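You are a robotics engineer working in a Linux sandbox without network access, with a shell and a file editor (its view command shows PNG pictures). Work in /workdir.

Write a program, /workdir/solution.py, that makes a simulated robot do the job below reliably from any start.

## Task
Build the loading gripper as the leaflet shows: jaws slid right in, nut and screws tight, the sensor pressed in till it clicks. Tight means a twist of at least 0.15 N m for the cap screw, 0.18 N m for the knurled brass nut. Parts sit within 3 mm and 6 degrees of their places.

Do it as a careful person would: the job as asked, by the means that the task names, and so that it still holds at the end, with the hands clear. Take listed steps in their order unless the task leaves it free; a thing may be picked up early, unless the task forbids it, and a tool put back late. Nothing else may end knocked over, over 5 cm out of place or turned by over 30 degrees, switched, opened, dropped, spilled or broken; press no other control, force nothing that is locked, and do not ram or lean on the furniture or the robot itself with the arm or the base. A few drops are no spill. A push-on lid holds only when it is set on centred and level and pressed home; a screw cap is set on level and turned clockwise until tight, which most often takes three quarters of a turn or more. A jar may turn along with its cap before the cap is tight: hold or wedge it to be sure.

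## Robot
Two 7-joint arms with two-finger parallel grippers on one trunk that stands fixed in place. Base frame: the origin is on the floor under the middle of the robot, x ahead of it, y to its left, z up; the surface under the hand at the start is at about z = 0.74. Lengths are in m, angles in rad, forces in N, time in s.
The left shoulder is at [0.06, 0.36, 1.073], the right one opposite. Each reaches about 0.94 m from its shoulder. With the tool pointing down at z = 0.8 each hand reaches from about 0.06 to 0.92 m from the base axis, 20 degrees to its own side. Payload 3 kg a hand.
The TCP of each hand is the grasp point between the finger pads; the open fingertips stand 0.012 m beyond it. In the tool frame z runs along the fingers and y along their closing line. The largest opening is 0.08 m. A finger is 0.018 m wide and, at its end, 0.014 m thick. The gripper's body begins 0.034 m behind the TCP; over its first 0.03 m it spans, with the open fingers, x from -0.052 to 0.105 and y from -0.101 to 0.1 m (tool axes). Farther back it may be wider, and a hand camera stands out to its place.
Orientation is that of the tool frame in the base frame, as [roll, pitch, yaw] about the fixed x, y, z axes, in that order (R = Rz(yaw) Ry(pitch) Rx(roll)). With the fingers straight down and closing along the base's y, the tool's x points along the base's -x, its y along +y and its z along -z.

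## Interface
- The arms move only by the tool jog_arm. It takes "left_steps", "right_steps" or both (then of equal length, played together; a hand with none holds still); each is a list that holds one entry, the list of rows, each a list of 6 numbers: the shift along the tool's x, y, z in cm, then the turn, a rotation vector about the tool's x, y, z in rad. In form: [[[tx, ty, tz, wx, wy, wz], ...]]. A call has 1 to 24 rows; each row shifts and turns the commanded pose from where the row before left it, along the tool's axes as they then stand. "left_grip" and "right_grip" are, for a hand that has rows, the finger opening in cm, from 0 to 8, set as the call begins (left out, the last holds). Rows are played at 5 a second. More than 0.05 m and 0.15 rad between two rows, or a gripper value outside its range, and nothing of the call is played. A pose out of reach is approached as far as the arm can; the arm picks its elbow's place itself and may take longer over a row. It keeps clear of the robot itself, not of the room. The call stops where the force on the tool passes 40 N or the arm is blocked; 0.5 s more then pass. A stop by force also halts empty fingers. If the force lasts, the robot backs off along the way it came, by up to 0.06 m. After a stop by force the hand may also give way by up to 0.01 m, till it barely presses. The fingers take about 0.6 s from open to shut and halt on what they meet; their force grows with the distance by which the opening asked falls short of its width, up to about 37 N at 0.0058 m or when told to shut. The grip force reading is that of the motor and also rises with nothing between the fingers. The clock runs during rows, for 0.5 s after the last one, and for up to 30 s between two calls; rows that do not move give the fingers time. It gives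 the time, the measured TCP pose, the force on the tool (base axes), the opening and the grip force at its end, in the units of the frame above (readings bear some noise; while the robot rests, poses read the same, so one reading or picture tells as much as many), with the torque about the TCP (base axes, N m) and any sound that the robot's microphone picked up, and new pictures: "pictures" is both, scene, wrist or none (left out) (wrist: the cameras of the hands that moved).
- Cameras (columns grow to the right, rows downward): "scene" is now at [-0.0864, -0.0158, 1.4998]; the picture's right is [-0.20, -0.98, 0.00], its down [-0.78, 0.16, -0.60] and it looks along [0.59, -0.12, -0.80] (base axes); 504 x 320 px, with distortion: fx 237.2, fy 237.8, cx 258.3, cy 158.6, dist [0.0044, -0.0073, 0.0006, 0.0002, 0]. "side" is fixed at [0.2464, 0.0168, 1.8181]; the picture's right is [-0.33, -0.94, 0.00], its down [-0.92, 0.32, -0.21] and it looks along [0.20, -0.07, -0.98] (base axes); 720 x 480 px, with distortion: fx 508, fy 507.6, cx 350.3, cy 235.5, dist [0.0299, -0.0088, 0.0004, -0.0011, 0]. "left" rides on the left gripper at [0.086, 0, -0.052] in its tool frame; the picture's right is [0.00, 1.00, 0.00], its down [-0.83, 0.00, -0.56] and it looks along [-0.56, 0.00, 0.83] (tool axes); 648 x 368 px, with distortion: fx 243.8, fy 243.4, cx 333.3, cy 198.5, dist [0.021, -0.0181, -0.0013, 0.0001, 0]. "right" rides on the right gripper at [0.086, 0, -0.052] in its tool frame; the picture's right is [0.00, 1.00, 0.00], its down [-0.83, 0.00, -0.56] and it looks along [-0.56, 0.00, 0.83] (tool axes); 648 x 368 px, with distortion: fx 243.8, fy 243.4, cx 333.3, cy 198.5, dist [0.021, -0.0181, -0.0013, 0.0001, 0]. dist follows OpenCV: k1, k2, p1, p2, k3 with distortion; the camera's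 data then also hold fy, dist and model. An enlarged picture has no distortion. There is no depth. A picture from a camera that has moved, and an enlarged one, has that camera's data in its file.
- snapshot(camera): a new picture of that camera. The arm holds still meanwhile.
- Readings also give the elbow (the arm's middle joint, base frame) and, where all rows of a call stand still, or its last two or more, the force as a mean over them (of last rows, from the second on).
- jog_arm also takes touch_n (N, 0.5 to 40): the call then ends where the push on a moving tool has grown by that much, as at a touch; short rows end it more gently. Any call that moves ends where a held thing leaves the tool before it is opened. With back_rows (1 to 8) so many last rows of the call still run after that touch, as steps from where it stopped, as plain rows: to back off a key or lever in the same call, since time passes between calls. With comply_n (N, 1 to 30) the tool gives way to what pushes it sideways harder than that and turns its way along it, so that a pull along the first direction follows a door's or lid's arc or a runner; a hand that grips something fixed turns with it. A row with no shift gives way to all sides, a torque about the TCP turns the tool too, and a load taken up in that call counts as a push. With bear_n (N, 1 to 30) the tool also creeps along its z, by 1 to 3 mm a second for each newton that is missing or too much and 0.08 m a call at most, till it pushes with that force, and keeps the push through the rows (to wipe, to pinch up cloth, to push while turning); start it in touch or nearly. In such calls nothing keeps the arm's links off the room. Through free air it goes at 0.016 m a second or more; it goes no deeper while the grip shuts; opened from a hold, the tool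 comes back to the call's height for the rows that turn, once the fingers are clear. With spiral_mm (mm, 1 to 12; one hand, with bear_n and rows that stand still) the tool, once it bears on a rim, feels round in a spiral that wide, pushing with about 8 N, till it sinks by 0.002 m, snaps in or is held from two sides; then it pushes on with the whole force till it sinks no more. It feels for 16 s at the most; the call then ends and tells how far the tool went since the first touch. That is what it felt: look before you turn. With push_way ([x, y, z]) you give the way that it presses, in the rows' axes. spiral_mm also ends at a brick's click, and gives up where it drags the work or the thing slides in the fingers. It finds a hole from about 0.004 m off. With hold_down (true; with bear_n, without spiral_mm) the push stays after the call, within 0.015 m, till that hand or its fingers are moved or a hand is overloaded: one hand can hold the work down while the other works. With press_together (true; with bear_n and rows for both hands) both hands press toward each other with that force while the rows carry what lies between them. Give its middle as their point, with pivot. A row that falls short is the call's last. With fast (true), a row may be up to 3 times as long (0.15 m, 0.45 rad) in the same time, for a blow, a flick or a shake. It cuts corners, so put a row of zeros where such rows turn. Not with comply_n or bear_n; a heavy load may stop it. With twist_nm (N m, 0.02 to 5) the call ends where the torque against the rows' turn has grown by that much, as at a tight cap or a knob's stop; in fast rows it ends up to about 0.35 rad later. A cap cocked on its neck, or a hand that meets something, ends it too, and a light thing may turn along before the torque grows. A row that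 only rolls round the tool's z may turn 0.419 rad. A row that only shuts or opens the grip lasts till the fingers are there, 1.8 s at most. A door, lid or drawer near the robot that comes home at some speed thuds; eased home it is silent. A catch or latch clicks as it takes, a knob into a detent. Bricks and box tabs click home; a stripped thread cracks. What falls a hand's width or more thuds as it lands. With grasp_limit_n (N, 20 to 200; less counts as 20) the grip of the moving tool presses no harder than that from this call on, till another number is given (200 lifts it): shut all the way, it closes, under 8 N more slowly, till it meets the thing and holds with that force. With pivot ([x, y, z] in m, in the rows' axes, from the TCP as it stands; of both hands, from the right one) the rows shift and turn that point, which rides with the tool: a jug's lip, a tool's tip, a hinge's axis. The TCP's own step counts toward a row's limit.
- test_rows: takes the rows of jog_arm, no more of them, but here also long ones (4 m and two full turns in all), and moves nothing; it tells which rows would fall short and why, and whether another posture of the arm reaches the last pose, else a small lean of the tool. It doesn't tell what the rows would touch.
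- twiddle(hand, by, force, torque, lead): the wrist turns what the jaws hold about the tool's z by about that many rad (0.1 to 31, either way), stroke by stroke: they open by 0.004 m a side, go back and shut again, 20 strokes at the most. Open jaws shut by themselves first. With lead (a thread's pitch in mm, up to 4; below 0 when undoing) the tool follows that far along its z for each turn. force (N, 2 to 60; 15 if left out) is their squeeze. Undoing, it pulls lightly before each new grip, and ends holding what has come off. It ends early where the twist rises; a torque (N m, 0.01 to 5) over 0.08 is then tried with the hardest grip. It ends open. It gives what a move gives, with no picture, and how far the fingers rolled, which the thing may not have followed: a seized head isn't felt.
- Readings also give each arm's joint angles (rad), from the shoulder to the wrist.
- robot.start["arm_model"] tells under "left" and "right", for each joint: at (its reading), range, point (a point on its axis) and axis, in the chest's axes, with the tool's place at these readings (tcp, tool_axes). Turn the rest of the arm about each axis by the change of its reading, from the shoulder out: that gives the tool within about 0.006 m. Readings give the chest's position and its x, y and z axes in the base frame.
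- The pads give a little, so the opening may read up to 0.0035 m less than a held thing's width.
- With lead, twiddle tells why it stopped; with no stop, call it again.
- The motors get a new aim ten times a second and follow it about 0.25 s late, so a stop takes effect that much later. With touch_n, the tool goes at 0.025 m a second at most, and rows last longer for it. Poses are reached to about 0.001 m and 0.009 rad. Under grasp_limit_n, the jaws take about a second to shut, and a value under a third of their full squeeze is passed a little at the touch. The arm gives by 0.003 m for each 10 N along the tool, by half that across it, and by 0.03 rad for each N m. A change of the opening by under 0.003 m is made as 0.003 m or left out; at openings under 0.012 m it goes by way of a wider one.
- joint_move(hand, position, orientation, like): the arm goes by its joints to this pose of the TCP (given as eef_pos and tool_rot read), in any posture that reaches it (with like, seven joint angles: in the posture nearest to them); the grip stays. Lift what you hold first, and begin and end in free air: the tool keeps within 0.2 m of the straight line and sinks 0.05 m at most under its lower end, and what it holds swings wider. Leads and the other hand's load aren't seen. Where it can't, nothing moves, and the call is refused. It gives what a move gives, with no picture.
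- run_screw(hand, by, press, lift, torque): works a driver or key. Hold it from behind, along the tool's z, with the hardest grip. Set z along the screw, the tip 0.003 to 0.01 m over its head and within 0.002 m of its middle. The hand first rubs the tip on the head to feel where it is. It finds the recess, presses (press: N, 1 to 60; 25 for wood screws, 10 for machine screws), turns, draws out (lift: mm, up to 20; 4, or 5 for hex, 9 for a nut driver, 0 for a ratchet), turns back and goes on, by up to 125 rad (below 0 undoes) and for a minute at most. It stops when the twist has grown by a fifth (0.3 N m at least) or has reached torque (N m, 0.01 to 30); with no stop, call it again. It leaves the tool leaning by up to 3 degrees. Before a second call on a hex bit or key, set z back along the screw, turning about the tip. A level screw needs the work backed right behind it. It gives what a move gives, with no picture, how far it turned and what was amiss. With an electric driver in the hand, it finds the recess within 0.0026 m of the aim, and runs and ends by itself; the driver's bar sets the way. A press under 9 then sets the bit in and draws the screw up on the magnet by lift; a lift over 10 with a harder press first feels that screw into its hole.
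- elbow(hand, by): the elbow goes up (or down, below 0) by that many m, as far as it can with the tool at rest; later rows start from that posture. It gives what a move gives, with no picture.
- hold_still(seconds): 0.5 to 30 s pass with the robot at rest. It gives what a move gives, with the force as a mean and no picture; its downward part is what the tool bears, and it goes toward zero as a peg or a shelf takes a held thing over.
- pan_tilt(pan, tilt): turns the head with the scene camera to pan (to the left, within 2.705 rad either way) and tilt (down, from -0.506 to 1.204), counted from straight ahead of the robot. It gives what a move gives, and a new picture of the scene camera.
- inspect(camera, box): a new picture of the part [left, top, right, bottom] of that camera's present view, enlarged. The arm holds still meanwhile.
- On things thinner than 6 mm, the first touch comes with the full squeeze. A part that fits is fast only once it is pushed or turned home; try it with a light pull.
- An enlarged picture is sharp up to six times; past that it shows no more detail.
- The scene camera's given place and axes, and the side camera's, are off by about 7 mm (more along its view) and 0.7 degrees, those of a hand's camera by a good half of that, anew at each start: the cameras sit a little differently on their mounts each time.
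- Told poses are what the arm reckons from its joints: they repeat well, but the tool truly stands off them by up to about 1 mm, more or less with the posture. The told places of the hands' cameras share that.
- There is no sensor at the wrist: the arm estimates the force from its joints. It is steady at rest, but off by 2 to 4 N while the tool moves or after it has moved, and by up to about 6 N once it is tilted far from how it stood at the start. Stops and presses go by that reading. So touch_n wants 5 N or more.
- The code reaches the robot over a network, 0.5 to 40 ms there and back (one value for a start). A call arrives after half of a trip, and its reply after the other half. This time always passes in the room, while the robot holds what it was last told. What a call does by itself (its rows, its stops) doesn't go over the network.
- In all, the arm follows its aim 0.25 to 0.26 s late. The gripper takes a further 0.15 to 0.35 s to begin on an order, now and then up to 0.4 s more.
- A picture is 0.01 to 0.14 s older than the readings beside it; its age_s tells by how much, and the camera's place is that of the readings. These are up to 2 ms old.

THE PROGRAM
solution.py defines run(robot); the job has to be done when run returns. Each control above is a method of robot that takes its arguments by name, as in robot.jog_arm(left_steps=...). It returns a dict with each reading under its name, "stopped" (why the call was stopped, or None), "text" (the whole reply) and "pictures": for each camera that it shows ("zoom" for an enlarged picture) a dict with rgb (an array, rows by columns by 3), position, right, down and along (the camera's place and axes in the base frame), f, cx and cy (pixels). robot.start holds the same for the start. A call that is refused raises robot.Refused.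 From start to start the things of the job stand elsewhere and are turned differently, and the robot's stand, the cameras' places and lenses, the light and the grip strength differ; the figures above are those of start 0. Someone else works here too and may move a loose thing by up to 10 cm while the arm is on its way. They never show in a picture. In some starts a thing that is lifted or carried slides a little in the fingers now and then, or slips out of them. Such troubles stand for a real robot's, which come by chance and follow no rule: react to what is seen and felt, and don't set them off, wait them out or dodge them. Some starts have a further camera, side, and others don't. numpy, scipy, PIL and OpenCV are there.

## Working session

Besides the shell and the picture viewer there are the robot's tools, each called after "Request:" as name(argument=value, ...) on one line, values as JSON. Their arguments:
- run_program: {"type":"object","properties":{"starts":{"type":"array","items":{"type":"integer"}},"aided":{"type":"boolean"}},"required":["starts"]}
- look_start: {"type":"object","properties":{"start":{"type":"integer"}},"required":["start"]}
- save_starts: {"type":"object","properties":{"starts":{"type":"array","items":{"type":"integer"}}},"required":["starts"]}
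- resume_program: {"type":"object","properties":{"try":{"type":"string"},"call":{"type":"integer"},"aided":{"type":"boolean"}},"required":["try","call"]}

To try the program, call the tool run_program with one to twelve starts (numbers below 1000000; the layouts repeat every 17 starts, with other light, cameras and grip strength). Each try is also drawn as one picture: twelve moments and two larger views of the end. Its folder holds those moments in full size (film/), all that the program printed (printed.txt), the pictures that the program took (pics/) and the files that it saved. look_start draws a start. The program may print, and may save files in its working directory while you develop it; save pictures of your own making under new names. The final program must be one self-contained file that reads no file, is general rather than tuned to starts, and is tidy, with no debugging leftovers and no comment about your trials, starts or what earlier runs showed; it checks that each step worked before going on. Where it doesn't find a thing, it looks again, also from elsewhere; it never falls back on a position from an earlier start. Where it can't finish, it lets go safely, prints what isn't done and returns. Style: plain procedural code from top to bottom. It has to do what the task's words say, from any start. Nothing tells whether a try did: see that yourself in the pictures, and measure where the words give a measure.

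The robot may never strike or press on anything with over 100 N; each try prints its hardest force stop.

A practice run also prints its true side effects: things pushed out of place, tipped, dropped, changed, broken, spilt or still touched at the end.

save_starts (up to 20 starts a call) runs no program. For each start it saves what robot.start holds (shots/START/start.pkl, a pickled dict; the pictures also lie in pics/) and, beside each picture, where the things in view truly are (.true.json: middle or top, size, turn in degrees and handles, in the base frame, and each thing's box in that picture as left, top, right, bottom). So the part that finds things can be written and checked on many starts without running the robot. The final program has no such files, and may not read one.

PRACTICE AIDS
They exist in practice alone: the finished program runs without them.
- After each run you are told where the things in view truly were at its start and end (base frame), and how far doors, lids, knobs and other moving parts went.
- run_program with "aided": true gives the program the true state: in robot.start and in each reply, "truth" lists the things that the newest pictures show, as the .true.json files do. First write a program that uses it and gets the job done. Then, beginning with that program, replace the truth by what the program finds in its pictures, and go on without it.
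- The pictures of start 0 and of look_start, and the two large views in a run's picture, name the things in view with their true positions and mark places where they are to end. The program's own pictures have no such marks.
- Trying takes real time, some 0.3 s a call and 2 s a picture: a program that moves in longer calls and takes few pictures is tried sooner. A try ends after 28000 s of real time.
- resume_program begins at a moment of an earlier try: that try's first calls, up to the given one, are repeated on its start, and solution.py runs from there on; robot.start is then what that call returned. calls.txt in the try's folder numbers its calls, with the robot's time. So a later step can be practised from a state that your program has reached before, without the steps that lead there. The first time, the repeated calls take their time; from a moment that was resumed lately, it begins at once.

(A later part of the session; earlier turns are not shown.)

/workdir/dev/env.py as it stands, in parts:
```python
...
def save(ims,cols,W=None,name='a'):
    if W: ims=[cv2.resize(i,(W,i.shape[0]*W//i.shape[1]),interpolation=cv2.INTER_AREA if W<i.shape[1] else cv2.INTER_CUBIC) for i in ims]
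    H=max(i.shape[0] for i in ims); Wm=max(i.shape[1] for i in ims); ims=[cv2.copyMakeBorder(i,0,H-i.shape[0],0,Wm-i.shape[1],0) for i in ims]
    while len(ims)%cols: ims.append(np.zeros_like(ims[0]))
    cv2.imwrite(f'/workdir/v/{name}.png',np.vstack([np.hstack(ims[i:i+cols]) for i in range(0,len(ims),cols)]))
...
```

```bash
cd /workdir; cat src/70_steps.py; cat dev/debug.py dev/e42.py dev/env.py dev/sub.py
```

```text
# ---------------------------------------------------------------- the steps of the leaflet
# Each step does only what is still to be done, so it can be begun again after a trouble.
# Heights are in mm over the floor of the slots, or over the foot of the part that takes the next.

POST_TOP, JAW_OUT, NUT_START, NUT_HOME, SCREW_START, SCREW_HOME, SENSOR_HOME = 49.7, 42, 58.6, 51, -0.5, -7.5, 38
PITCH = 1.25
STROKES = ((240, 0), (120, 3), (60, 6))  # turns (degrees) after which the key fits its socket again, and their costs
NUT_TWIST, SCREW_TWIST = 0.26, 0.38  # well over what counts as tight, since the arm only estimates the twist


def slot(i):
    return pose_of('chuck') @ turn(Z * 120 * i * DEG)


def on_slot(kind, i):
    """The fitted thing of this kind on a slot, or None."""
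    return next((thing for thing in things_of(kind, at='fitted') if (inv(slot(i)) @ thing['pose'])[0, 3] > 0), None)


def fit_on_post(kind, height, lifts):
    def places():
        poses = [slot(0) @ shift(z=height * MM) @ turn(Z * np.pi / 3) @ spin for spin in SPINS[::8 if kind == 'star' else 1]]
        return [site(poses, lifts, on=things_of('chuck')[0], at='fitted', entry=(POST_TOP - height) * MM)]
    if not things_of(kind, at='fitted'):
        carry(kind, places, lower)


def jaw_sites(i):
    return [site([slot(i) @ shift(JAW_OUT * MM)], sweep=[shift(x * MM) for x in (0, 25, 52)], on=things_of('chuck')[0], at='fitted',
                 entry=0, above=0.08)]


def slide_in(leg):
    """Sets the held jaw's nose on the ledge and slides it along its slot to the ring; each go at another height."""
    hand, pose = leg['hand'], bring(leg)[0]
    jaw, hold = state['held'][hand]
    height = (-0.4, 0.0, 0.5)[jaw['puts'] % 3]

    def at(out, higher=0.0):
        return pose @ shift(out * MM, 0, (height + higher) * MM) @ inv(hold)
    arrive(hand, at(51, 3), 0.05)
    creep(hand, at(51), 0.005)
    for out, speed in ((40, 0.007), (22, 0.02), (3, 0.02), (-1.5, 0.004)):
        if creep(hand, at(out), speed, 14 if out > 0 else 10) > 3.5 * MM:
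            creep(hand, at(53, 0.4), 0.008, 20)
            raise Trouble('the jaw sticks in its slot')
    let_go(hand, pose, 'fitted')


def stands_out(thing):
    """How far a jaw, or the finger on it, stands out of its place along the slot."""
    return (thing['pose'] - pose_of('chuck'))[:3, 3] @ thing['pose'][:3, 0] - (JAW_OUT + 6 * (thing['kind'] == 'finger')) * MM


def push_jaw(i):
    """Pushes a jaw that stands out of its place in again with the shut fingers, and checks it."""
    shown = on_slot('finger', i) or on_slot('jaw', i)
    for _ in range(3):
        out = stands_out(shown)
        note('jaw', i, 'out', out / MM)
        if out < 1.4 * MM:
            return
        behind = slot(i) @ shift((JAW_OUT + 26 + 4) * MM + out, 0, 17 * MM)
        poses = [behind @ turn(Y * tilt * DEG) @ shift(9 * MM, 0, 12 * MM) @ spin @ DOWN for tilt in (0, 20) for spin in SPINS[::12]]
        hand, pose = go_over(poses, 0.07, lifts=(0, 5) if shown['kind'] == 'jaw' else (0, 7, 14))
        arrive(hand, raised(pose, 0.03), opening=0)
        if creep(hand, pose, 0.02) > 2 * MM:
            raise Trouble('the fingers do not get behind the jaw')
        creep(hand, shift(*-slot(i)[:3, 0] * (out + 6 * MM)) @ pose, 0.005, 10)
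        move(hand, pose, 0.03)
        move(hand, hover_over(pose))
        follow(riders(shown), slot(i), slot(i) @ shift(-out))
        sight_base(look_at(shown), shown)
    raise Trouble('a jaw does not stay in')


def fit_jaws():
    for i in range(3):
        if not on_slot('jaw', i):
            carry('jaw', lambda: jaw_sites(i), slide_in)
            checkpoint(f'jaw{i}')
        push_jaw(i)


def nut_sites():
    return [site([pose_of('chuck') @ shift(z=NUT_START * MM) @ spin for spin in SPINS], on=things_of('chuck')[0], at='fitted',
                 entry=4 * MM, sweep=[turn(-Z * angle) for angle in (0, 1.0, 2.0, 3.1)], centred=True)]


def start_nut(leg):
    """Sets the held nut on its thread and gives it half a turn."""
    hand, pose = leg['hand'], bring(leg)[0]
    hold = state['held'][hand][1]
    arrive(hand, raised(pose, 7 * MM) @ inv(hold), 0.04)
    creep(hand, raised(pose, 3 * MM) @ inv(hold), 0.005)
    jog(hand, [STILL] * 8, bear_n=6)
    if (tool(hand) @ hold - pose)[2, 3] > 2.2 * MM:
        jog(hand, [STILL] * 3, bear_n=8, spiral_mm=3)
    note('  nut on', gap(pose, tool(hand) @ hold) / MM, reading(hand, 'force'))
    if (tool(hand) @ hold - pose)[2, 3] > 2.2 * MM:
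        raise Trouble('the nut does not go on its thread')
    jog(hand, [gap(np.eye(4), hold @ turn(-Z * 0.14) @ inv(hold))] * 22, bear_n=6)
    note('  nut turned', gap(pose, tool(hand) @ hold) / MM, reading(hand, 'force'))
    let_go(hand, raised(pose, -0.5 * MM), 'fitted')


def turn_to_middle(hand, point):
    """The upright tool pose at this point, with the wrist at least a radian from its ends."""
    low, high = joint_range(hand)
    roll = reading(hand, 'joint angles')[6]
    return placed(turn(Z * (heading(tool(hand) @ DOWN) + SIDE[hand] * (np.clip(roll, low[6] + 1, high[6] - 1) - roll))) @ DOWN, point)


def twist_held(hand, angle):
    """Grips, turns on by that angle while the pads slip, and opens. Returns the twist that the thing withstood."""
    grip(hand, 0)
    jog(hand, rolls(angle, 0.03))
    loaded = reading(hand, 'torque')[2]
    grip(hand, reading(hand, 'width') + 2 * PLAY)
    note('  twist', loaded - reading(hand, 'torque')[2], reading(hand, 'force'))
    return loaded - reading(hand, 'torque')[2]


def tighten_nut(nut):
    hand, pose = go_over([shift(*nut['pose'][:2, 3], nut['pose'][2, 3] + 13.5 * MM) @ spin @ DOWN for spin in SPINS], 0.05, 26.6 * MM, nut)
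    height = (inv(pose_of('chuck')) @ nut['pose'])[2, 3] / MM
    resight_body(hand)
    for _ in range(6):
        grasp = placed(turn(Z * heading(tool(hand) @ DOWN)) @ DOWN, apply(pose_of('chuck'), Z * (height + 13.5) * MM))
        if tool(hand)[2, 3] > grasp[2, 3] + 0.02:
            arrive(hand, raised(grasp, 0.015), 0.06, opening=0.038)
        if creep(hand, grasp, 0.015) > 2 * MM:
            raise Trouble('the fingers came down on the nut')
        reply = call('twiddle', hand=hand, by=31, force=25, lead=PITCH, torque=NUT_TWIST)
        say('  twiddle', hand, reply)
        state['aim'][hand] = tool(hand)
        height = max(height - PITCH * abs(reply['fingers rolled']) / (2 * np.pi), NUT_HOME)
        nut['pose'] = pose_of('chuck') @ shift(z=height * MM)
        if 'twist' in reply['text'] and height < NUT_HOME + 2:
            arrive(hand, turn_to_middle(hand, apply(pose_of('chuck'), Z * (NUT_HOME + 13.5) * MM)), 0.02)
            if twist_held(hand, 0.36) > 0.19:
                break
    else:
        raise Trouble('the nut does not get tight')
    nut['pose'] = pose_of('chuck') @ shift(z=NUT_HOME * MM)
    move(hand, hover_over(tool(hand)), 0.1)
    grip(hand, 0.06)
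    seen, score = sight_fitted(hand, nut)
    if not sits(nut, seen, score):
        raise Trouble('the nut is not down on the star')
    sight_fitted(hand, things_of('star')[0])


def fit_nut():
    if not things_of('nut', at='fitted'):
        carry('nut', nut_sites, start_nut)
        checkpoint('nut on')
    tighten_nut(things_of('nut')[0])


def finger_sites(jaw):
    return [site([jaw['pose'] @ shift(6 * MM, 0, 27 * MM)], (0.2,), on=jaw, at='fitted', entry=7 * MM)]


def fit_fingers():
    for i in range(3):
        if not on_slot('finger', i):
            carry('finger', lambda: finger_sites(on_slot('jaw', i)), lower)
            checkpoint(f'finger{i}')


def screw_sites(finger):
    return [site(alike('screw', finger['pose'] @ shift(z=SCREW_START * MM)), (0, 2), on=finger, at='fitted', entry=(9.5 - SCREW_START) * MM)]


def key_sites(finger, screw):
    """The key's tip a little over the screw's head, with room for a stroke; a leaning hand reaches farther but turns less."""
    tip = shift(*finger['pose'][:2, 3], screw['pose'][2, 3] + 30 * MM)
    return [site([tip @ spin for spin in SPINS], on=finger, screw=screw, at='screw', entry=0, above=0.03, centred=not cost, cost=cost,
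                 tilt=27 * DEG, stroke=stroke * DEG, sweep=[turn(-Z * angle * DEG) for angle in np.linspace(0, stroke, 5)]) for stroke, cost in STROKES]


def screw_height(hand, screw, finger):
    """Measures how high the screw's tip stands over the finger's foot (mm)."""
    sight_slider(hand, finger)
    view, shape = close_up(hand, screw, 10 * MM), SHAPES['screw']
    others = screens(view, screw)
    poses = [fit_pose(view, shape, finger['pose'] @ shift(z=z * MM), [0.5 * MM, 0.5 * MM, 2 * MM] + [0.002] * 3, others, 1.5 * MM)[0]
             for z in np.arange(SCREW_HOME, 4, 2)]
    score, seen = max(((edge_share(view, shape, pose, others), pose) for pose in poses), key=lambda pair: pair[0])
    note('  screw', gap(finger['pose'], seen) / MM, round(score, 2))
    show(view, shape, seen, others)
    if score < 0.35:
        if shown_share(view, shape, screw['pose'], others) > 0.4:
            forget(screw)
        raise Trouble('the screw is not to be seen in its hole')
    screw['pose'] = seen
    return gap(finger['pose'], seen)[2] / MM


def turn_key(hand, angle, step, axis):
    """One stroke with the key pressed on the screw. Returns whether the screw withstood the twist, also when tried slowly."""
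    tip = state['held'][hand][1][:3, 3].tolist()
    jog(hand, [STILL] * 5, bear_n=7, push_way=axis.tolist())
    if not jog(hand, rolls(angle, step, axis), bear_n=7, push_way=axis.tolist(), pivot=tip, twist_nm=SCREW_TWIST)['stopped']:
        return False
    jog(hand, rolls(-0.15, 0.05, axis), pivot=tip)
    stopped = jog(hand, rolls(0.45, 0.02, axis), pivot=tip, twist_nm=SCREW_TWIST)['stopped']
    jog(hand, rolls(-0.12, 0.05, axis), pivot=tip)
    return 'torque' in (stopped or '')


def drive(leg):
    """Runs a screw home with the held key, stroke by stroke, and leaves its jaw pushed in."""
    hand, (finger, screw, stroke) = leg['hand'], map(leg['site'].get, ('on', 'screw', 'stroke'))
    start = bring(leg)[0] @ inv(state['held'][hand][1])
    for count in range(round(68 / stroke)):
        if count % round(17 / stroke) == 0:
            height = screw_height(hand, screw, finger)
        hold = state['held'][hand][1]
        axis, tip = Z if hold[2, 2] < -np.cos(2 * DEG) else -hold[:3, 2], hold[:3, 3]
        start = turn(np.cross(start[:3, :3] @ axis, -Z)) @ start
        arrive(hand, placed(start, apply(finger['pose'], Z * (max(height, SCREW_HOME) + 26) * MM)) @ shift(*-tip), 0.04)
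        tight = turn_key(hand, stroke, 0.41 if height > SCREW_HOME + 1.6 else 0.18, axis)
        note('  stroke', count, round(height, 1), (inv(finger['pose']) @ tool(hand) @ shift(*tip))[:3, 3] / MM, reading(hand, 'joint angles')[6], tight)
        if tight:
            move(hand, shift(*-finger['pose'][:3, 0] * (max(stands_out(finger), 0) + 1.2 * MM)) @ state['aim'][hand], 0.004)
        height -= PITCH * stroke / (2 * np.pi)
        turned = wrap(heading(start @ inv(tool(hand))) - stroke / 2) + stroke / 2
        clear = (apply(finger['pose'], Z * (max(height, SCREW_HOME) + 34) * MM) - apply(tool(hand), tip))[2]
        jog(hand, [np.r_[-axis * clear / 2, 0, 0, 0]] * 2 + [STILL] + rolls(-turned, 0.41, axis), pivot=tip.tolist())
        state['aim'][hand] = tool(hand)
        if tight:
            break
        check_hold(leg)
    move(hand, raised(tool(hand), 0.02), 0.05)
    screw['tight'] = screw_height(hand, screw, finger) < SCREW_HOME + 1 and tight
    move(hand, raised(tool(hand), 0.03))
    if not screw['tight']:
        raise Trouble('the screw is not tight yet')


def fit_screws():
    for i in range(3):
        if not on_slot('screw', i):
            carry('screw', lambda: screw_sites(on_slot('finger', i)), lower)
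            checkpoint(f'screw{i}')
    for i in range(3):
        if not on_slot('screw', i).get('tight'):
            carry('key', lambda: key_sites(on_slot('finger', i), on_slot('screw', i)), drive)
            checkpoint(f'tight{i}')


def return_key():
    if not any(abs(heading(key['pose'] @ inv(state['key at first']))) < 15 * DEG for key in things_of('key', at='stand')):
        carry('key', stand_sites, lower)


def clicked():
    return 'snap' in state['sounds'] or 'click' in state['sounds']


def press_sensor(sensor):
    """Presses the sensor home with the shut fingers, harder if it does not click."""
    top = Z * (SENSOR_HOME + 46 + 12) * MM
    hand, pose = go_over([pose_of('holder') @ shift(*top) @ spin @ DOWN for spin in SPINS], 0.05, without=sensor)
    resight_body(hand)
    pose = placed(pose, apply(pose_of('holder'), top))
    for force in (22, 33):
        if not clicked():
            arrive(hand, raised(pose, 0.008), 0.04, opening=0)
            say('  press', hand, move(hand, raised(pose, -0.018), 0.004, touch_n=force))
            move(hand, raised(pose, 0.012), 0.03)
    move(hand, hover_over(pose), opening=0.06)
    sensor['pose'] = pose_of('holder') @ shift(z=SENSOR_HOME * MM)
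    seen, score = sight_fitted(hand, sensor)
    if not sits(sensor, seen, score) or not (clicked() or gap(sensor['pose'], seen)[2] < 0.4 * MM):
        state['sounds'] = ''
        raise Trouble('the sensor has not clicked home')


def sensor_sites():
    holder = things_of('holder')[0]
    return [site(alike('sensor', holder['pose'] @ shift(z=(SENSOR_HOME + 2) * MM)), (0, 3), on=holder, at='fitted', entry=18 * MM)]


def fit_sensor():
    if not things_of('sensor', at='fitted'):
        carry('sensor', sensor_sites, lower)
        state['sounds'] = ''
        checkpoint('sensor in')
    press_sensor(things_of('sensor')[0])


def check_jaws():
    for i in range(3):
        sight_base(look_at(on_slot('finger', i)), on_slot('finger', i))
        push_jaw(i)


STEPS = [('finding the parts', 2, survey), ('the ring', 8, fit_on_post, 'ring', 0, (0.5, 4, 6, 8, 10)), ('the jaws', 14, fit_jaws),
         ('the buffer', 8, fit_on_post, 'buffer', 24, (0.5, 4)), ('the star', 8, fit_on_post, 'star', 38, (0.3,)),
         ('the nut', 8, fit_nut), ('the fingers', 14, fit_fingers), ('the screws', 20, fit_screws), ('the sensor', 8, fit_sensor),
         ('checking the jaws', 4, check_jaws), ('putting the key back', 6, return_key)]


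def leave():
    """Leaves nothing in the hands and takes them out of the way."""
    for hand, (thing, _) in list(state['held'].items()):
        if thing['kind'] == 'key' and thing['puts'] < 5 and things_of('stand'):
            return_key()
        else:
            put_down(hand)
    for hand in HANDS:
        travel(hand, parking(hand))


def work(steps):
    for i, (name, *step) in enumerate(steps):
        try:
            persist(*step)
            checkpoint(name)
        except Trouble as trouble:
            print(f'Stopped at {name}: {trouble}. Not done: {", ".join(step[0] for step in steps[i:])}.')
            for hand in HANDS:
                persist(2, lift_clear, hand)
            return
    print('The loading gripper is built.')


def run(robot):
    begin(robot)
    try:
        work(STEPS)
        persist(3, leave)
    except Trouble as trouble:
        print(f'The hands could not be cleared away: {trouble}.')


import pickle, time
np.set_printoptions(precision=3, suppress=True, linewidth=200)
LOG = open('log.txt', 'w')
def note(*a):
    print(f"[{state['now'].get('clock', 0):.0f} c{state.get('calls', 0)}]", *a, file=LOG, flush=True)
def keep(name, data):
    slim = lambda vs: [{k: v for k, v in w.items() if k in ('rgb', 'camera', 'f', 'centre', 'hand', 'tool', 'opening', 'noise')} for w in vs]
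    if name == 'survey': data = [slim(vs) for vs in data]
    if name.startswith('look'): data = slim(data)
    name = name.replace(' ', '_')
    pickle.dump((data, {k: v for k, v in state.items() if k not in ('robot', 'now')}, list(TRUTH.values())), open(name + '.pkl', 'wb'))
TRUTH = {}
plain_call = call
def call(name, **a):
    try: r = plain_call(name, **a)
    except Trouble as e:
        if 'refused' not in str(e): state['calls'] = state.get('calls', 0) + 1; say('DROP ' + name, HANDS[min((0, 1), key=lambda h: reading(HANDS[h], 'width'))], state['now'])
        raise
    state['calls'] = state.get('calls', 0) + 1
    if r.get('stopped') and 'as much as was asked' not in r['stopped']: note('STOP', name, r['stopped'])
    if 'heard' in r['text']: note('HEARD', [l for l in r['text'].splitlines() if 'heard' in l])
    for t in r.get('truth', []): TRUTH[(t['name'], tuple(t['centre']))] = t
    return r
def show(view, shape, pose, others=()):
    im = (255 * (view['rgb'][..., ::-1] / 255) ** 0.8).astype(np.uint8).copy()
    p, t = seen_edges(view, shape, pose, others)
    if len(p):
        px, n, o, s = find_edges(view, pose, p, t, 3); m, w = choose_edges(o, s, 1.0)
        for (u, v), mm, ww in zip(px, m, w):
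            cv2.circle(im, (int(u * 16), int(v * 16)), 14, (0, 255, 0) if abs(mm) < 1.5 and ww > .1 else (255, 0, 255), -1, cv2.LINE_AA, 4)
    cv2.imwrite(f"s{state['calls']:04d}.jpg", im)
    pickle.dump(({k: v for k, v in view.items() if k in ('rgb', 'camera', 'f', 'centre', 'hand', 'tool', 'opening')}, [k for k in SHAPES if SHAPES[k] is shape][0], pose,
                 [(t['kind'], t['pose'], t['at']) for t in state['things']], {h: (t['kind'], p) for h, (t, p) in state['held'].items()}), open(f"s{state['calls']:04d}.pkl", 'wb'))
def checkpoint(name):
    note('CHECKPOINT', name); keep(name, None)
def resume(robot, f):
    d, st, tr = pickle.load(open(f, 'rb')); state.update(st, robot=robot, now=robot.start); state['at rest'] = False; state.setdefault('sounds', ''); state.setdefault('spin', 0.0); state.setdefault('doubted', []); [l.setdefault('sought', True) for l in state['lost']]; [t.update(pose=squared(t['pose'])) for t in state['things']]; state.setdefault('aim', {h: tool(h) for h in HANDS})

def say(tag,h,r):
    note(tag,(tool(h)[:3,3]/MM).round(1),round(heading(tool(h))/DEG),'lean',round(np.arccos(min(1,-tool(h)[2,2]))/DEG,1),'F',reading(h,'force'),'T',reading(h,'torque'),'w',reading(h,'width'),reading(h,'grip_force'),
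         [l for l in r['text'].splitlines() if not l.startswith(('left_','right_','chest','head','clock','left j','right j'))])

def tell(word):
    for cam in ('scene', 'right'):
        r = state['robot'].snapshot(camera=cam); state['calls'] += 1
        note('   truth', cam, [(t['name'], t['centre']) for t in r.get('truth', []) if word in t['name']])
def drop(hand):
    thing, hold = state['held'].pop(hand); thing['pose'] = tool(hand) @ hold
    grip(hand, 0.07); call('hold_still', seconds=1.5); forget(thing)
def run(robot):
    begin(robot); persist(2, survey)
    rng = np.random.default_rng(int(abs(things_of('key')[0]['pose'][0, 3]) * 1e5))
    for n, (off, up) in enumerate([(0, -0.045), (6, -0.04), (10, -0.02), (5, 0)]):
        leg = choose_leg('key', stand_sites(SPINS)); take(leg); hand = leg['hand']
        a = rng.uniform(0, 6.28)
        move(hand, shift(off * MM * np.cos(a), off * MM * np.sin(a), up) @ tool(hand), 0.05)
        note('=== DROP KEY', n); drop(hand); move(hand, raised(tool(hand), 0.03)); tell('key')
        try: persist(5, return_key); print('key', n, 'back')
        except Trouble as t: print('key', n, t); break
    for n, kind in enumerate(['screw', 'screw', 'sensor', 'screw']):
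        try:
            thing = things_of(kind)[n % len(things_of(kind))]
            def holes(): return upright_sites({'kind': kind, 'at': 'table'})
            leg = plan(thing, holes(), [])
            if not leg: print('no leg', kind); continue
            take(leg); hand = leg['hand']
            rack = pose_of('rack'); spot = apply(rack, [rng.uniform(-0.07, 0.07), rng.uniform(-0.008, 0.008), 0.028 + 0.022])
            pose = shift(*spot - middle_of({'kind': kind, 'pose': tool(hand) @ state['held'][hand][1]})) @ tool(hand)
            travel(hand, raised(pose, 0.08)); creep(hand, pose, 0.025)
            note('=== DROP', kind, n); drop(hand); move(hand, raised(tool(hand), 0.08)); tell(kind)
            look_again(False)
            if state['lost']: look_again(True)
            print(kind, n, 'lost', missing(), [(middle_of(t).round(3).tolist(), t['at'], t.get('propped')) for t in things_of(kind)])
            thing = things_of(kind)[-1]
            if thing['at'] == 'table':
                leg = plan(thing, holes(), []) or clearing_leg(kind)
                take(leg); sight_held(leg['hand']); print('  taken'); put_down(leg['hand']); look_again(False)
        except Trouble as t:
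            print(kind, n, 'trouble', t)
            for hand in HANDS: lift_clear(hand)
            for hand in list(state['held']): put_down(hand)
            look_again(False)
import sys,glob,pickle,time,json,os
for f in sorted(glob.glob('/workdir/src/[0-9]*.py')): exec(compile(open(f).read(),f,'exec'))
np.set_printoptions(precision=3,suppress=True,linewidth=170)
NAMES={'base jaw':'jaw','gripper finger':'finger','bronze ring':'ring','blue buffer':'buffer','pusher star':'star','cap screw':'screw','knurled brass nut':'nut','green sensor':'sensor','screw rack':'rack','key stand':'key'}
def survey(n):
    f=sorted(glob.glob(f'/workdir/runs/*_start{n}/survey.pkl'))[-1]
    o,t=pickle.load(open(f,'rb')); vs=[]
    for s in o:
        v=make_view(s['pic']); v.update(hand=s['hand'],tool=s['tool'],opening=0.08); vs.append(v)
    return vs,[(NAMES[x['name']],np.array(x['centre']),x) for x in t if x['name'] in NAMES]
def save(ims,cols,W=None,name='a'):
    if W: ims=[cv2.resize(i,(W,i.shape[0]*W//i.shape[1]),interpolation=cv2.INTER_AREA if W<i.shape[1] else cv2.INTER_CUBIC) for i in ims]
    H=max(i.shape[0] for i in ims); Wm=max(i.shape[1] for i in ims); ims=[cv2.copyMakeBorder(i,0,H-i.shape[0],0,Wm-i.shape[1],0) for i in ims]
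    while len(ims)%cols: ims.append(np.zeros_like(ims[0]))
    cv2.imwrite(f'/workdir/v/{name}.png',np.vstack([np.hstack(ims[i:i+cols]) for i in range(0,len(ims),cols)]))
def overlay(view,items,z=2,others=()):
    im=cv2.resize((255*(view['rgb'][...,::-1]/255)**0.8).astype(np.uint8),None,fx=z,fy=z,interpolation=cv2.INTER_CUBIC)
    for shape,pose in items:
        p,t=seen_edges(view,shape,pose,others)
        if len(p):
            px,n,o,s=find_edges(view,pose,p,t,3); m,w=choose_edges(o,s,1.0)
            for (u,v),mm,ww in zip(px,m,w):
                cv2.circle(im,(int(((u+.5)*z-.5)*16),int(((v+.5)*z-.5)*16)),12,(0,255,0) if abs(mm)<1.5 and ww>.1 else (255,0,255),-1,cv2.LINE_AA,4)
    return im
def note(*a): print(*a)
def keep(*a): pass
def restore(f):
    d,st,tr=pickle.load(open(f,'rb')); state.update(st); state['now']=st['start']; state.setdefault('doubted',[]); return d,tr
def prep(v):
    w=make_view(dict(rgb=v['rgb'],right=X,down=Y,along=Z,position=Z,f=v['f'],cx=0,cy=0)); w.update(v); return w
def shot(f):
    v,kind,pose,things,held=pickle.load(open(f,'rb')); v=prep(v)
    near=min([t for t in things if t[0]==kind],key=lambda t:np.linalg.norm((t[1]-pose)[:3,3])+(t[2]!='hand')*(v['hand'] in held and held[v['hand']][0]==kind))
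    others=[hand_solid(v)]+[(SHAPES[k],p if a!='hand' else v['tool']@held[v['hand']][1]) for k,p,a in things if p is not near[1] and (a!='hand' or v['hand'] in held)]
    return v,kind,pose,others,near[2]
def topdown(extra=(),box=(0.25,0.95,-0.55,0.55),z=0.75):
    r=np.zeros(RELIEF_SIZE,np.uint16)
    for t in state['things']:
        if t['at']!='hand':
            (i,j),p=relief_patch(t); w=r[i:i+p.shape[0],j:j+p.shape[1]]; np.maximum(w,p,out=w)
    im=cv2.applyColorMap(np.uint8(np.clip(r/1300*255,0,255)),cv2.COLORMAP_TURBO); im[r==0]=255
    for pts,c in extra:
        for p in pts:
            i,j=((p[:2]-RELIEF_CORNER)/MM).astype(int); cv2.circle(im,(int(j),int(i)),1,c,-1)
    a,b=((np.array([box[0],box[2]])-RELIEF_CORNER)/MM).astype(int),((np.array([box[1],box[3]])-RELIEF_CORNER)/MM).astype(int)
    return cv2.resize(im[a[0]:b[0],a[1]:b[1]][::-1,::-1],None,fx=z,fy=z,interpolation=cv2.INTER_AREA)
def sub(f,a,b):
    f='/workdir/src/'+[x for x in __import__('os').listdir('/workdir/src') if x.startswith(f)][0]
    s=open(f).read(); assert s.count(a)==1,(f,a,s.count(a)); open(f,'w').write(s.replace(a,b))
def redef(f,name,new):
    import re,os
    f='/workdir/src/'+[x for x in os.listdir('/workdir/src') if x.startswith(f)][0]
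    s=open(f).read(); m=re.search(r'^def '+name+r'\(.*?(?=^\S|\Z)(?<=\n)',s[:],re.S|re.M)
    i=m.start(); j=re.compile(r'\n\n\n|\Z').search(s,i).start()
    tail=s[j:] if j<len(s) else '\n'
    s=s[:i]+new.strip('\n')+tail if new.strip() else s[:i]+tail.lstrip('\n')
    open(f,'w').write(s)
```

```bash
cd /workdir; ls runs | tail -12; for d in runs/042_start*; do echo == $d; grep -E "===|truth|closer|found|TROUBLE|propped|put down" $d/log.txt | cut -c1-210 | tail -n +16 | head -60; done | head -150
```

```text
041_start11
041_start14
041_start15
041_start16
041_start17
041_start19
041_start20
041_start21
042_start11
042_start14
042_start2
042_start4
== runs/042_start11
[64 c48] found screw [ 0.311 -0.217  0.746] 166 0.63
[113 c62] === DROP KEY 0
[117 c66]    truth scene [('cross-handled hex key', [0.596, -0.296, 0.799]), ('key stand', [0.594, -0.295, 0.76])]
[117 c67]    truth right [('cross-handled hex key', [0.596, -0.296, 0.799]), ('key stand', [0.594, -0.295, 0.76])]
[122 c70] found key [ 0.596 -0.296  0.799] 126 0.8
[139 c83] === DROP KEY 1
[143 c87]    truth scene [('key stand', [0.594, -0.295, 0.76])]
[143 c88]    truth right [('key stand', [0.594, -0.295, 0.76])]
[148 c91] found key [ 0.754 -0.464  0.746] 73 0.77
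[148 c92] closer key [ 0.755 -0.463  0.746] 0.79 False
[226 c159] === DROP KEY 2
[230 c163]    truth scene [('key stand', [0.594, -0.295, 0.76]), ('cross-handled hex key', [0.637, -0.262, 0.78])]
[230 c164]    truth right [('key stand', [0.594, -0.295, 0.76]), ('cross-handled hex key', [0.637, -0.262, 0.78])]
[265 c187] found key [ 0.641 -0.274  0.747] -53 0.49
[265 c188]   propped key 0.74 0.84
[265 c188] closer key [ 0.636 -0.263  0.781] 0.74 True
[316 c202] put down key [ 0.34  -0.11   0.763] [ 0.723 -0.385 -0.574] [-0.061 -0.958 -0.279]
[345 c213] found key [ 0.349 -0.167  0.746] -29 0.73
[345 c214] closer key [ 0.349 -0.167  0.746] 0.86 False
[397 c247] TROUBLE the key is not where it was
[406 c256] TROUBLE the key's stand is nowhere to be seen
[406 c256] TROUBLE the key's stand is nowhere to be seen
[406 c256] TROUBLE the key's stand is nowhere to be seen
[406 c256] TROUBLE the key's stand is nowhere to be seen
[441 c271] === DROP screw 0
[446 c275]    truth scene [('cap screw', [0.459, -0.257, 0.773]), ('cap screw', [0.311, -0.215, 0.745]), ('cap screw', [0.402, -0.254, 0.745]), ('screw rack', [0.46, -0.29, 0.754])]
[446 c276]    truth right [('cap screw', [0.459, -0.257, 0.773]), ('cap screw', [0.311, -0.215, 0.745]), ('cap screw', [0.402, -0.254, 0.745]), ('screw rack', [0.46, -0.29, 0.754])]
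[470 c293] found screw [ 0.588 -0.039  0.752] 0 0.48
[470 c294]   propped screw 0.74 0.3
[470 c294]   propped screw 0.7948999999999999 0.28
[470 c294] closer screw [ 0.588 -0.046  0.746] 0.3 False
[535 c339] put down screw [ 0.39  -0.15   0.753] [ 0.  0. -1.] [-0.989  0.007  0.147]
[546 c346] found screw [ 0.391 -0.152  0.746] 27 0.67
[546 c347]   propped screw 0.74 0.64
[546 c347] closer screw [ 0.392 -0.152  0.745] 0.62 False
[584 c369] === DROP sensor 2
[588 c373]    truth scene [('green sensor', [0.458, -0.341, 0.777])]
[588 c374]    truth right [('green sensor', [0.458, -0.341, 0.777])]
[593 c377] found sensor [ 0.46  -0.353  0.771] -90 0.58
== runs/042_start14
[63 c48] found screw [ 0.406 -0.106  0.746] -83 0.75
[106 c61] === DROP KEY 0
[110 c65]    truth scene [('cross-handled hex key', [0.712, -0.098, 0.798]), ('key stand', [0.712, -0.098, 0.76])]
[110 c66]    truth right [('cross-handled hex key', [0.712, -0.098, 0.798]), ('key stand', [0.712, -0.098, 0.76])]
[117 c70] found key [ 0.712 -0.099  0.798] 123 0.72
[134 c83] === DROP KEY 1
[138 c87]    truth scene [('key stand', [0.712, -0.098, 0.76]), ('cross-handled hex key', [0.74, -0.156, 0.749])]
[138 c88]    truth right [('key stand', [0.712, -0.098, 0.76]), ('cross-handled hex key', [0.74, -0.156, 0.749])]
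[142 c91] found key [ 0.741 -0.157  0.746] 160 0.78
[142 c92]   propped key 0.74 0.88
[142 c92] closer key [ 0.74  -0.155  0.751] 0.78 True
[190 c105] put down key [ 0.45  -0.14   0.754] [-0.064  0.059 -0.996] [-0.    -0.999  0.036]
[211 c114] found key [ 0.409 -0.16   0.747] -43 0.82
[211 c115]   propped key 0.74 0.77
[211 c115] closer key [ 0.409 -0.16   0.753] 0.67 True
[265 c131] put down key [ 0.45  -0.14   0.804] [-0.067  0.964 -0.259] [ 0.885 -0.451  0.118]
[284 c140] found key [ 0.409 -0.164  0.747] -87 0.72
[284 c141] closer key [ 0.409 -0.163  0.747] 0.74 False
[303 c155] TROUBLE it is not clear how the key sits in the fingers
[306 c156] put down key [ 0.45  -0.14   0.754] [-0.062  0.162 -0.985] [ 0.    -0.996  0.087]
[323 c164] found key [ 0.447 -0.13   0.746] -160 0.78
[323 c165] closer key [ 0.447 -0.13   0.746] 0.9 False
[405 c230] === DROP KEY 2
[410 c234]    truth scene [('key stand', [0.712, -0.098, 0.76]), ('cross-handled hex key', [0.784, -0.061, 0.783])]
[410 c235]    truth right [('key stand', [0.712, -0.098, 0.76]), ('cross-handled hex key', [0.784, -0.061, 0.783])]
[414 c238] found key [ 0.797 -0.057  0.747] 113 0.7
[414 c239]   propped key 0.74 0.87
[414 c239]   propped key 0.7637 0.79
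[414 c239] closer key [ 0.786 -0.061  0.78 ] 0.77 True
[463 c252] put down key [ 0.45  -0.14   0.756] [-0.165  0.389 -0.906] [ 0.049 -0.998  0.034]
[481 c261] found key [ 0.456 -0.154  0.747] 24 0.76
[481 c262] closer key [ 0.456 -0.154  0.747] 0.9 False
[513 c287] TROUBLE it does not go down
[559 c311] TROUBLE the key is not where it was
[578 c323] TROUBLE the key's stand is nowhere to be seen
[578 c323] TROUBLE the key's stand is nowhere to be seen
[578 c323] TROUBLE the key's stand is nowhere to be seen
[613 c338] === DROP screw 0
[617 c342]    truth scene [('cap screw', [0.599, -0.071, 0.745]), ('cap screw', [0.403, -0.104, 0.745]), ('cap screw', [0.568, -0.187, 0.773]), ('screw rack', [0.56, -0.19, 0.754])]
[617 c343]    truth right [('cap screw', [0.599, -0.071, 0.745]), ('cap screw', [0.403, -0.104, 0.745]), ('cap screw', [0.568, -0.187, 0.773]), ('screw rack', [0.56, -0.19, 0.754])]
[624 c347] found screw [ 0.71  -0.059  0.746] -42 0.54
[624 c348]   propped screw 0.74 0.38
[624 c348] closer screw [ 0.715 -0.063  0.746] 0.33 False
[722 c409] put down screw [ 0.48  -0.13   0.753] [ 0.  0. -1.] [-0.985 -0.002  0.17 ]
[734 c416] found screw [ 0.478 -0.136  0.746] 69 0.66
[734 c417]   propped screw 0.74 0.65
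[734 c417] closer screw [ 0.478 -0.136  0.745] 0.62 False
[779 c439] === DROP sensor 2
[784 c443]    truth scene [('green sensor', [0.556, -0.211, 0.777])]
[784 c444]    truth right [('green sensor', [0.556, -0.211, 0.777])]
[788 c447] found stand with key [ 0.712 -0.099  0.796] 123 0.48
[842 c494]   propped sensor 0.74 0.21
[842 c494]   propped sensor 0.7678 0.77
[842 c494] closer sensor [ 0.556 -0.211  0.777] 0.67 True
[842 c494] found sensor [ 0.556 -0.211  0.777] -11 0.67
[894 c521] put down screw [0.42  0.18  0.756] [ 0.706 -0.037 -0.707] [-0.991  0.     0.131]
[907 c528] found screw [0.433 0.18  0.746] 179 0.77
[907 c529] closer screw [0.433 0.18  0.745] 0.81 False
== runs/042_start2
[66 c48] found screw [ 0.388 -0.121  0.746] 147 0.73
[114 c62] === DROP KEY 0
[119 c66]    truth scene [('cross-handled hex key', [0.633, -0.251, 0.798]), ('key stand', [0.633, -0.251, 0.76])]
[119 c67]    truth right [('cross-handled hex key', [0.633, -0.251, 0.798]), ('key stand', [0.633, -0.251, 0.76])]
[122 c70] found key [ 0.632 -0.25   0.799] 65 0.82
[138 c83] === DROP KEY 1
[142 c87]    truth scene [('key stand', [0.633, -0.251, 0.76]), ('cross-handled hex key', [0.669, -0.098, 0.792])]
[142 c88]    truth right [('key stand', [0.633, -0.251, 0.76]), ('cross-handled hex key', [0.669, -0.098, 0.792])]
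[146 c91] found key [ 0.713 -0.1    0.747] 89 0.62
[146 c92]   propped key 0.74 0.8
[146 c92]   propped key 0.7827 0.49
[146 c92] closer key [ 0.67  -0.095  0.792] 0.7 True
[194 c106] put down key [ 0.529 -0.16   0.789] [-0.033  0.939 -0.342] [-0.094 -0.944 -0.316]
[210 c115] found key [ 0.516 -0.187  0.746] -19 0.75
[210 c116] closer key [ 0.517 -0.186  0.747] 0.77 False
[232 c129] put down key [ 0.529 -0.16   0.754] [-0.131  0.114 -0.985] [ 0.004 -0.998  0.058]
[248 c137] found key [ 0.514 -0.146  0.746] -132 0.72
[248 c138] closer key [ 0.514 -0.146  0.746] 0.88 False
[268 c151] put down key [ 0.529 -0.16   0.753] [ 0.  0. -1.] [-0.    -0.998  0.059]
[273 c152] TROUBLE the key slipped out of the right hand
[278 c156] found key [ 0.488 -0.144  0.746] -97 0.71
[278 c157] closer key [ 0.488 -0.144  0.746] 0.9 False
[304 c171] put down key [ 0.529 -0.16   0.773] [ 0.  0. -1.] [ 0.    -0.998  0.059]
[323 c180] found key [ 0.577 -0.162  0.746] 112 0.82
[323 c181] closer key [ 0.577 -0.162  0.747] 0.89 False
[345 c194] put down key [ 0.529 -0.16   0.753] [ 0.  0. -1.] [-0.001 -0.998  0.057]
[364 c203] found key [ 0.574 -0.162  0.746] 70 0.81
[364 c204] closer key [ 0.574 -0.162  0.747] 0.87 False
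[384 c216] TROUBLE the key slipped out of the right hand
[392 c220] found key [ 0.578 -0.167  0.746] 60 0.8
[392 c221] closer key [ 0.578 -0.167  0.747] 0.91 False
[416 c235] put down key [ 0.529 -0.16   0.753] [ 0.  0. -1.] [ 0.    -0.998  0.056]
[433 c243] found key [ 0.533 -0.178  0.746] 12 0.79
[433 c244] closer key [ 0.533 -0.178  0.747] 0.91 False
[457 c257] put down key [ 0.529 -0.16   0.774] [-0.089 -0.149 -0.985] [ 0.001 -0.998  0.06 ]
[477 c265] found key [ 0.54  -0.144  0.746] 149 0.83
[477 c266] closer key [ 0.54  -0.144  0.747] 0.92 False
[559 c332] === DROP KEY 2
[564 c336]    truth scene [('cross-handled hex key', [0.632, -0.242, 0.832]), ('key stand', [0.633, -0.251, 0.76])]
[564 c337]    truth right [('cross-handled hex key', [0.632, -0.242, 0.832]), ('key stand', [0.633, -0.251, 0.76])]
[601 c363] found key [ 0.631 -0.25   0.799] 65 0.5
[605 c367] TROUBLE the key is not where it was
[609 c370] found stand with key [ 0.632 -0.251  0.796] 65 0.49
== runs/042_start4
[62 c48] found screw [ 0.407 -0.265  0.746] -58 0.79
[103 c62] === DROP KEY 0
[108 c66]    truth scene [('cross-handled hex key', [0.603, -0.248, 0.799]), ('key stand', [0.605, -0.249, 0.76])]
[108 c67]    truth right [('cross-handled hex key', [0.603, -0.248, 0.799]), ('key stand', [0.605, -0.249, 0.76])]
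[112 c70] found key [ 0.605 -0.245  0.798] 113 0.63
[128 c83] === DROP KEY 1
```

```bash
cd /workdir; ls runs/042_start14 | head -30; ls runs/042_start14/*.pkl | wc -l; sed -n '/=== DROP sensor/,$p' runs/042_start14/log.txt | cut -c1-220 | head -60
```

```text
calls.txt
film
film.png
log.txt
look114.pkl
look140.pkl
look164.pkl
look238.pkl
look261.pkl
look315.pkl
look319.pkl
look323.pkl
look347.pkl
look352.pkl
look356.pkl
look360.pkl
look363.pkl
look366.pkl
look370.pkl
look373.pkl
look376.pkl
look380.pkl
look383.pkl
look387.pkl
look390.pkl
look393.pkl
look416.pkl
look421.pkl
look425.pkl
look447.pkl
100
[779 c439] === DROP sensor 2
[784 c443]    truth scene [('green sensor', [0.556, -0.211, 0.777])]
[784 c444]    truth right [('green sensor', [0.556, -0.211, 0.777])]
[788 c447] found stand with key [ 0.712 -0.099  0.796] 123 0.48
[842 c494]   propped sensor 0.74 0.21
[842 c494]   propped sensor 0.7678 0.77
[842 c494] closer sensor [ 0.556 -0.211  0.777] 0.67 True
[842 c494] found sensor [ 0.556 -0.211  0.777] -11 0.67
[854 c499]   sight sensor [-0.522  0.298  0.412 -3.02  20.394 67.452] 0.89
[856 c500]   arrive 0 [-0.258 -0.066  0.475  0.774  1.221 -2.786]
[857 c502]   sight sensor [ 0.01  -0.139  0.019 -1.419  1.603  0.264] 0.93
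[858 c503]   arrive 0 [-0.477 -0.241  0.213  0.707 -0.53  -4.045]
[860 c504]   creep [ 1.612 -0.255  6.496  2.707 -0.526 -4.045] [ 1.6 -1.5 -0.8] stopped in row 4 (left hand): the force on the tool changed 
[862 c505]   creep [ 1.651 -0.353  6.49   3.363  1.6   -2.3  ] [ 1.6 -1.3 -0.6] stopped in row 6 (left hand): the force on the tool changed 
[878 c511]   sight screw [  0.294  -2.46   -3.094 -33.398  -3.563   5.596] 0.78
[880 c512]   arrive 0 [-0.82  -0.423 -0.08  -0.053 -1.705 -1.643]
[881 c514]   sight screw [ 0.765  0.037 -0.003  5.251 -2.047 -0.896] 0.79
[882 c515]   arrive 0 [-0.796 -0.092 -0.05  -3.676 -1.748  2.262]
[883 c516]   creep [-0.686 -0.32  -0.414 -3.676 -1.748  2.262] [ 1.8 -1.3  1.5] 
[884 c517]   creep [-1.162 -0.319  0.099 -3.676 -1.748  2.262] [ 1.2 -0.8  2.9] 
[886 c518]   grip 12.0 26.8 [ 1.4 -1.1  1.6]
[894 c521] put down screw [0.42  0.18  0.756] [ 0.706 -0.037 -0.707] [-0.991  0.     0.131]
[898 c522]   creep [-0.734 -0.087  0.469 -2.555 -1.601  0.962] [-0.5 -1.5 -0.7] 
[907 c528] found screw [0.433 0.18  0.746] 179 0.77
[907 c529] closer screw [0.433 0.18  0.745] 0.81 False
```

View /workdir/start0/pics/000_side.png

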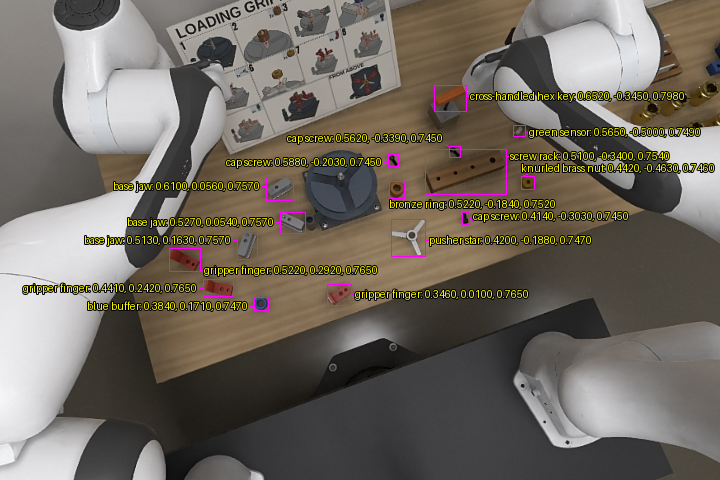

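```bash
cd /workdir; ls runs/042_start14/s0[45]*.jpg | tail -8; cat > dev/t20.py <<'E'
exec(open('/workdir/dev/env.py').read())
save([cv2.imread(f'/workdir/runs/042_start14/s{n:04d}.jpg') for n in (494,499,502)],2,700)
E
python3 dev/t20.py; grep -n "^50[0-9]" runs/042_start14/calls.txt | cut -c1-400
```

```text
runs/042_start14/s0429.jpg
runs/042_start14/s0432.jpg
runs/042_start14/s0494.jpg
runs/042_start14/s0499.jpg
runs/042_start14/s0502.jpg
runs/042_start14/s0511.jpg
runs/042_start14/s0514.jpg
runs/042_start14/s0529.jpg
500:500 856.3 s jog_arm
501:501 857.3 s hold_still
502:502 857.3 s inspect
503:503 858.2 s jog_arm
504:504 859.8 s jog_arm
505:505 861.5 s jog_arm
506:506 863.8 s jog_arm
507:507 876.0 s joint_move
508:508 877.1 s jog_arm
509:509 878.1 s hold_still
```

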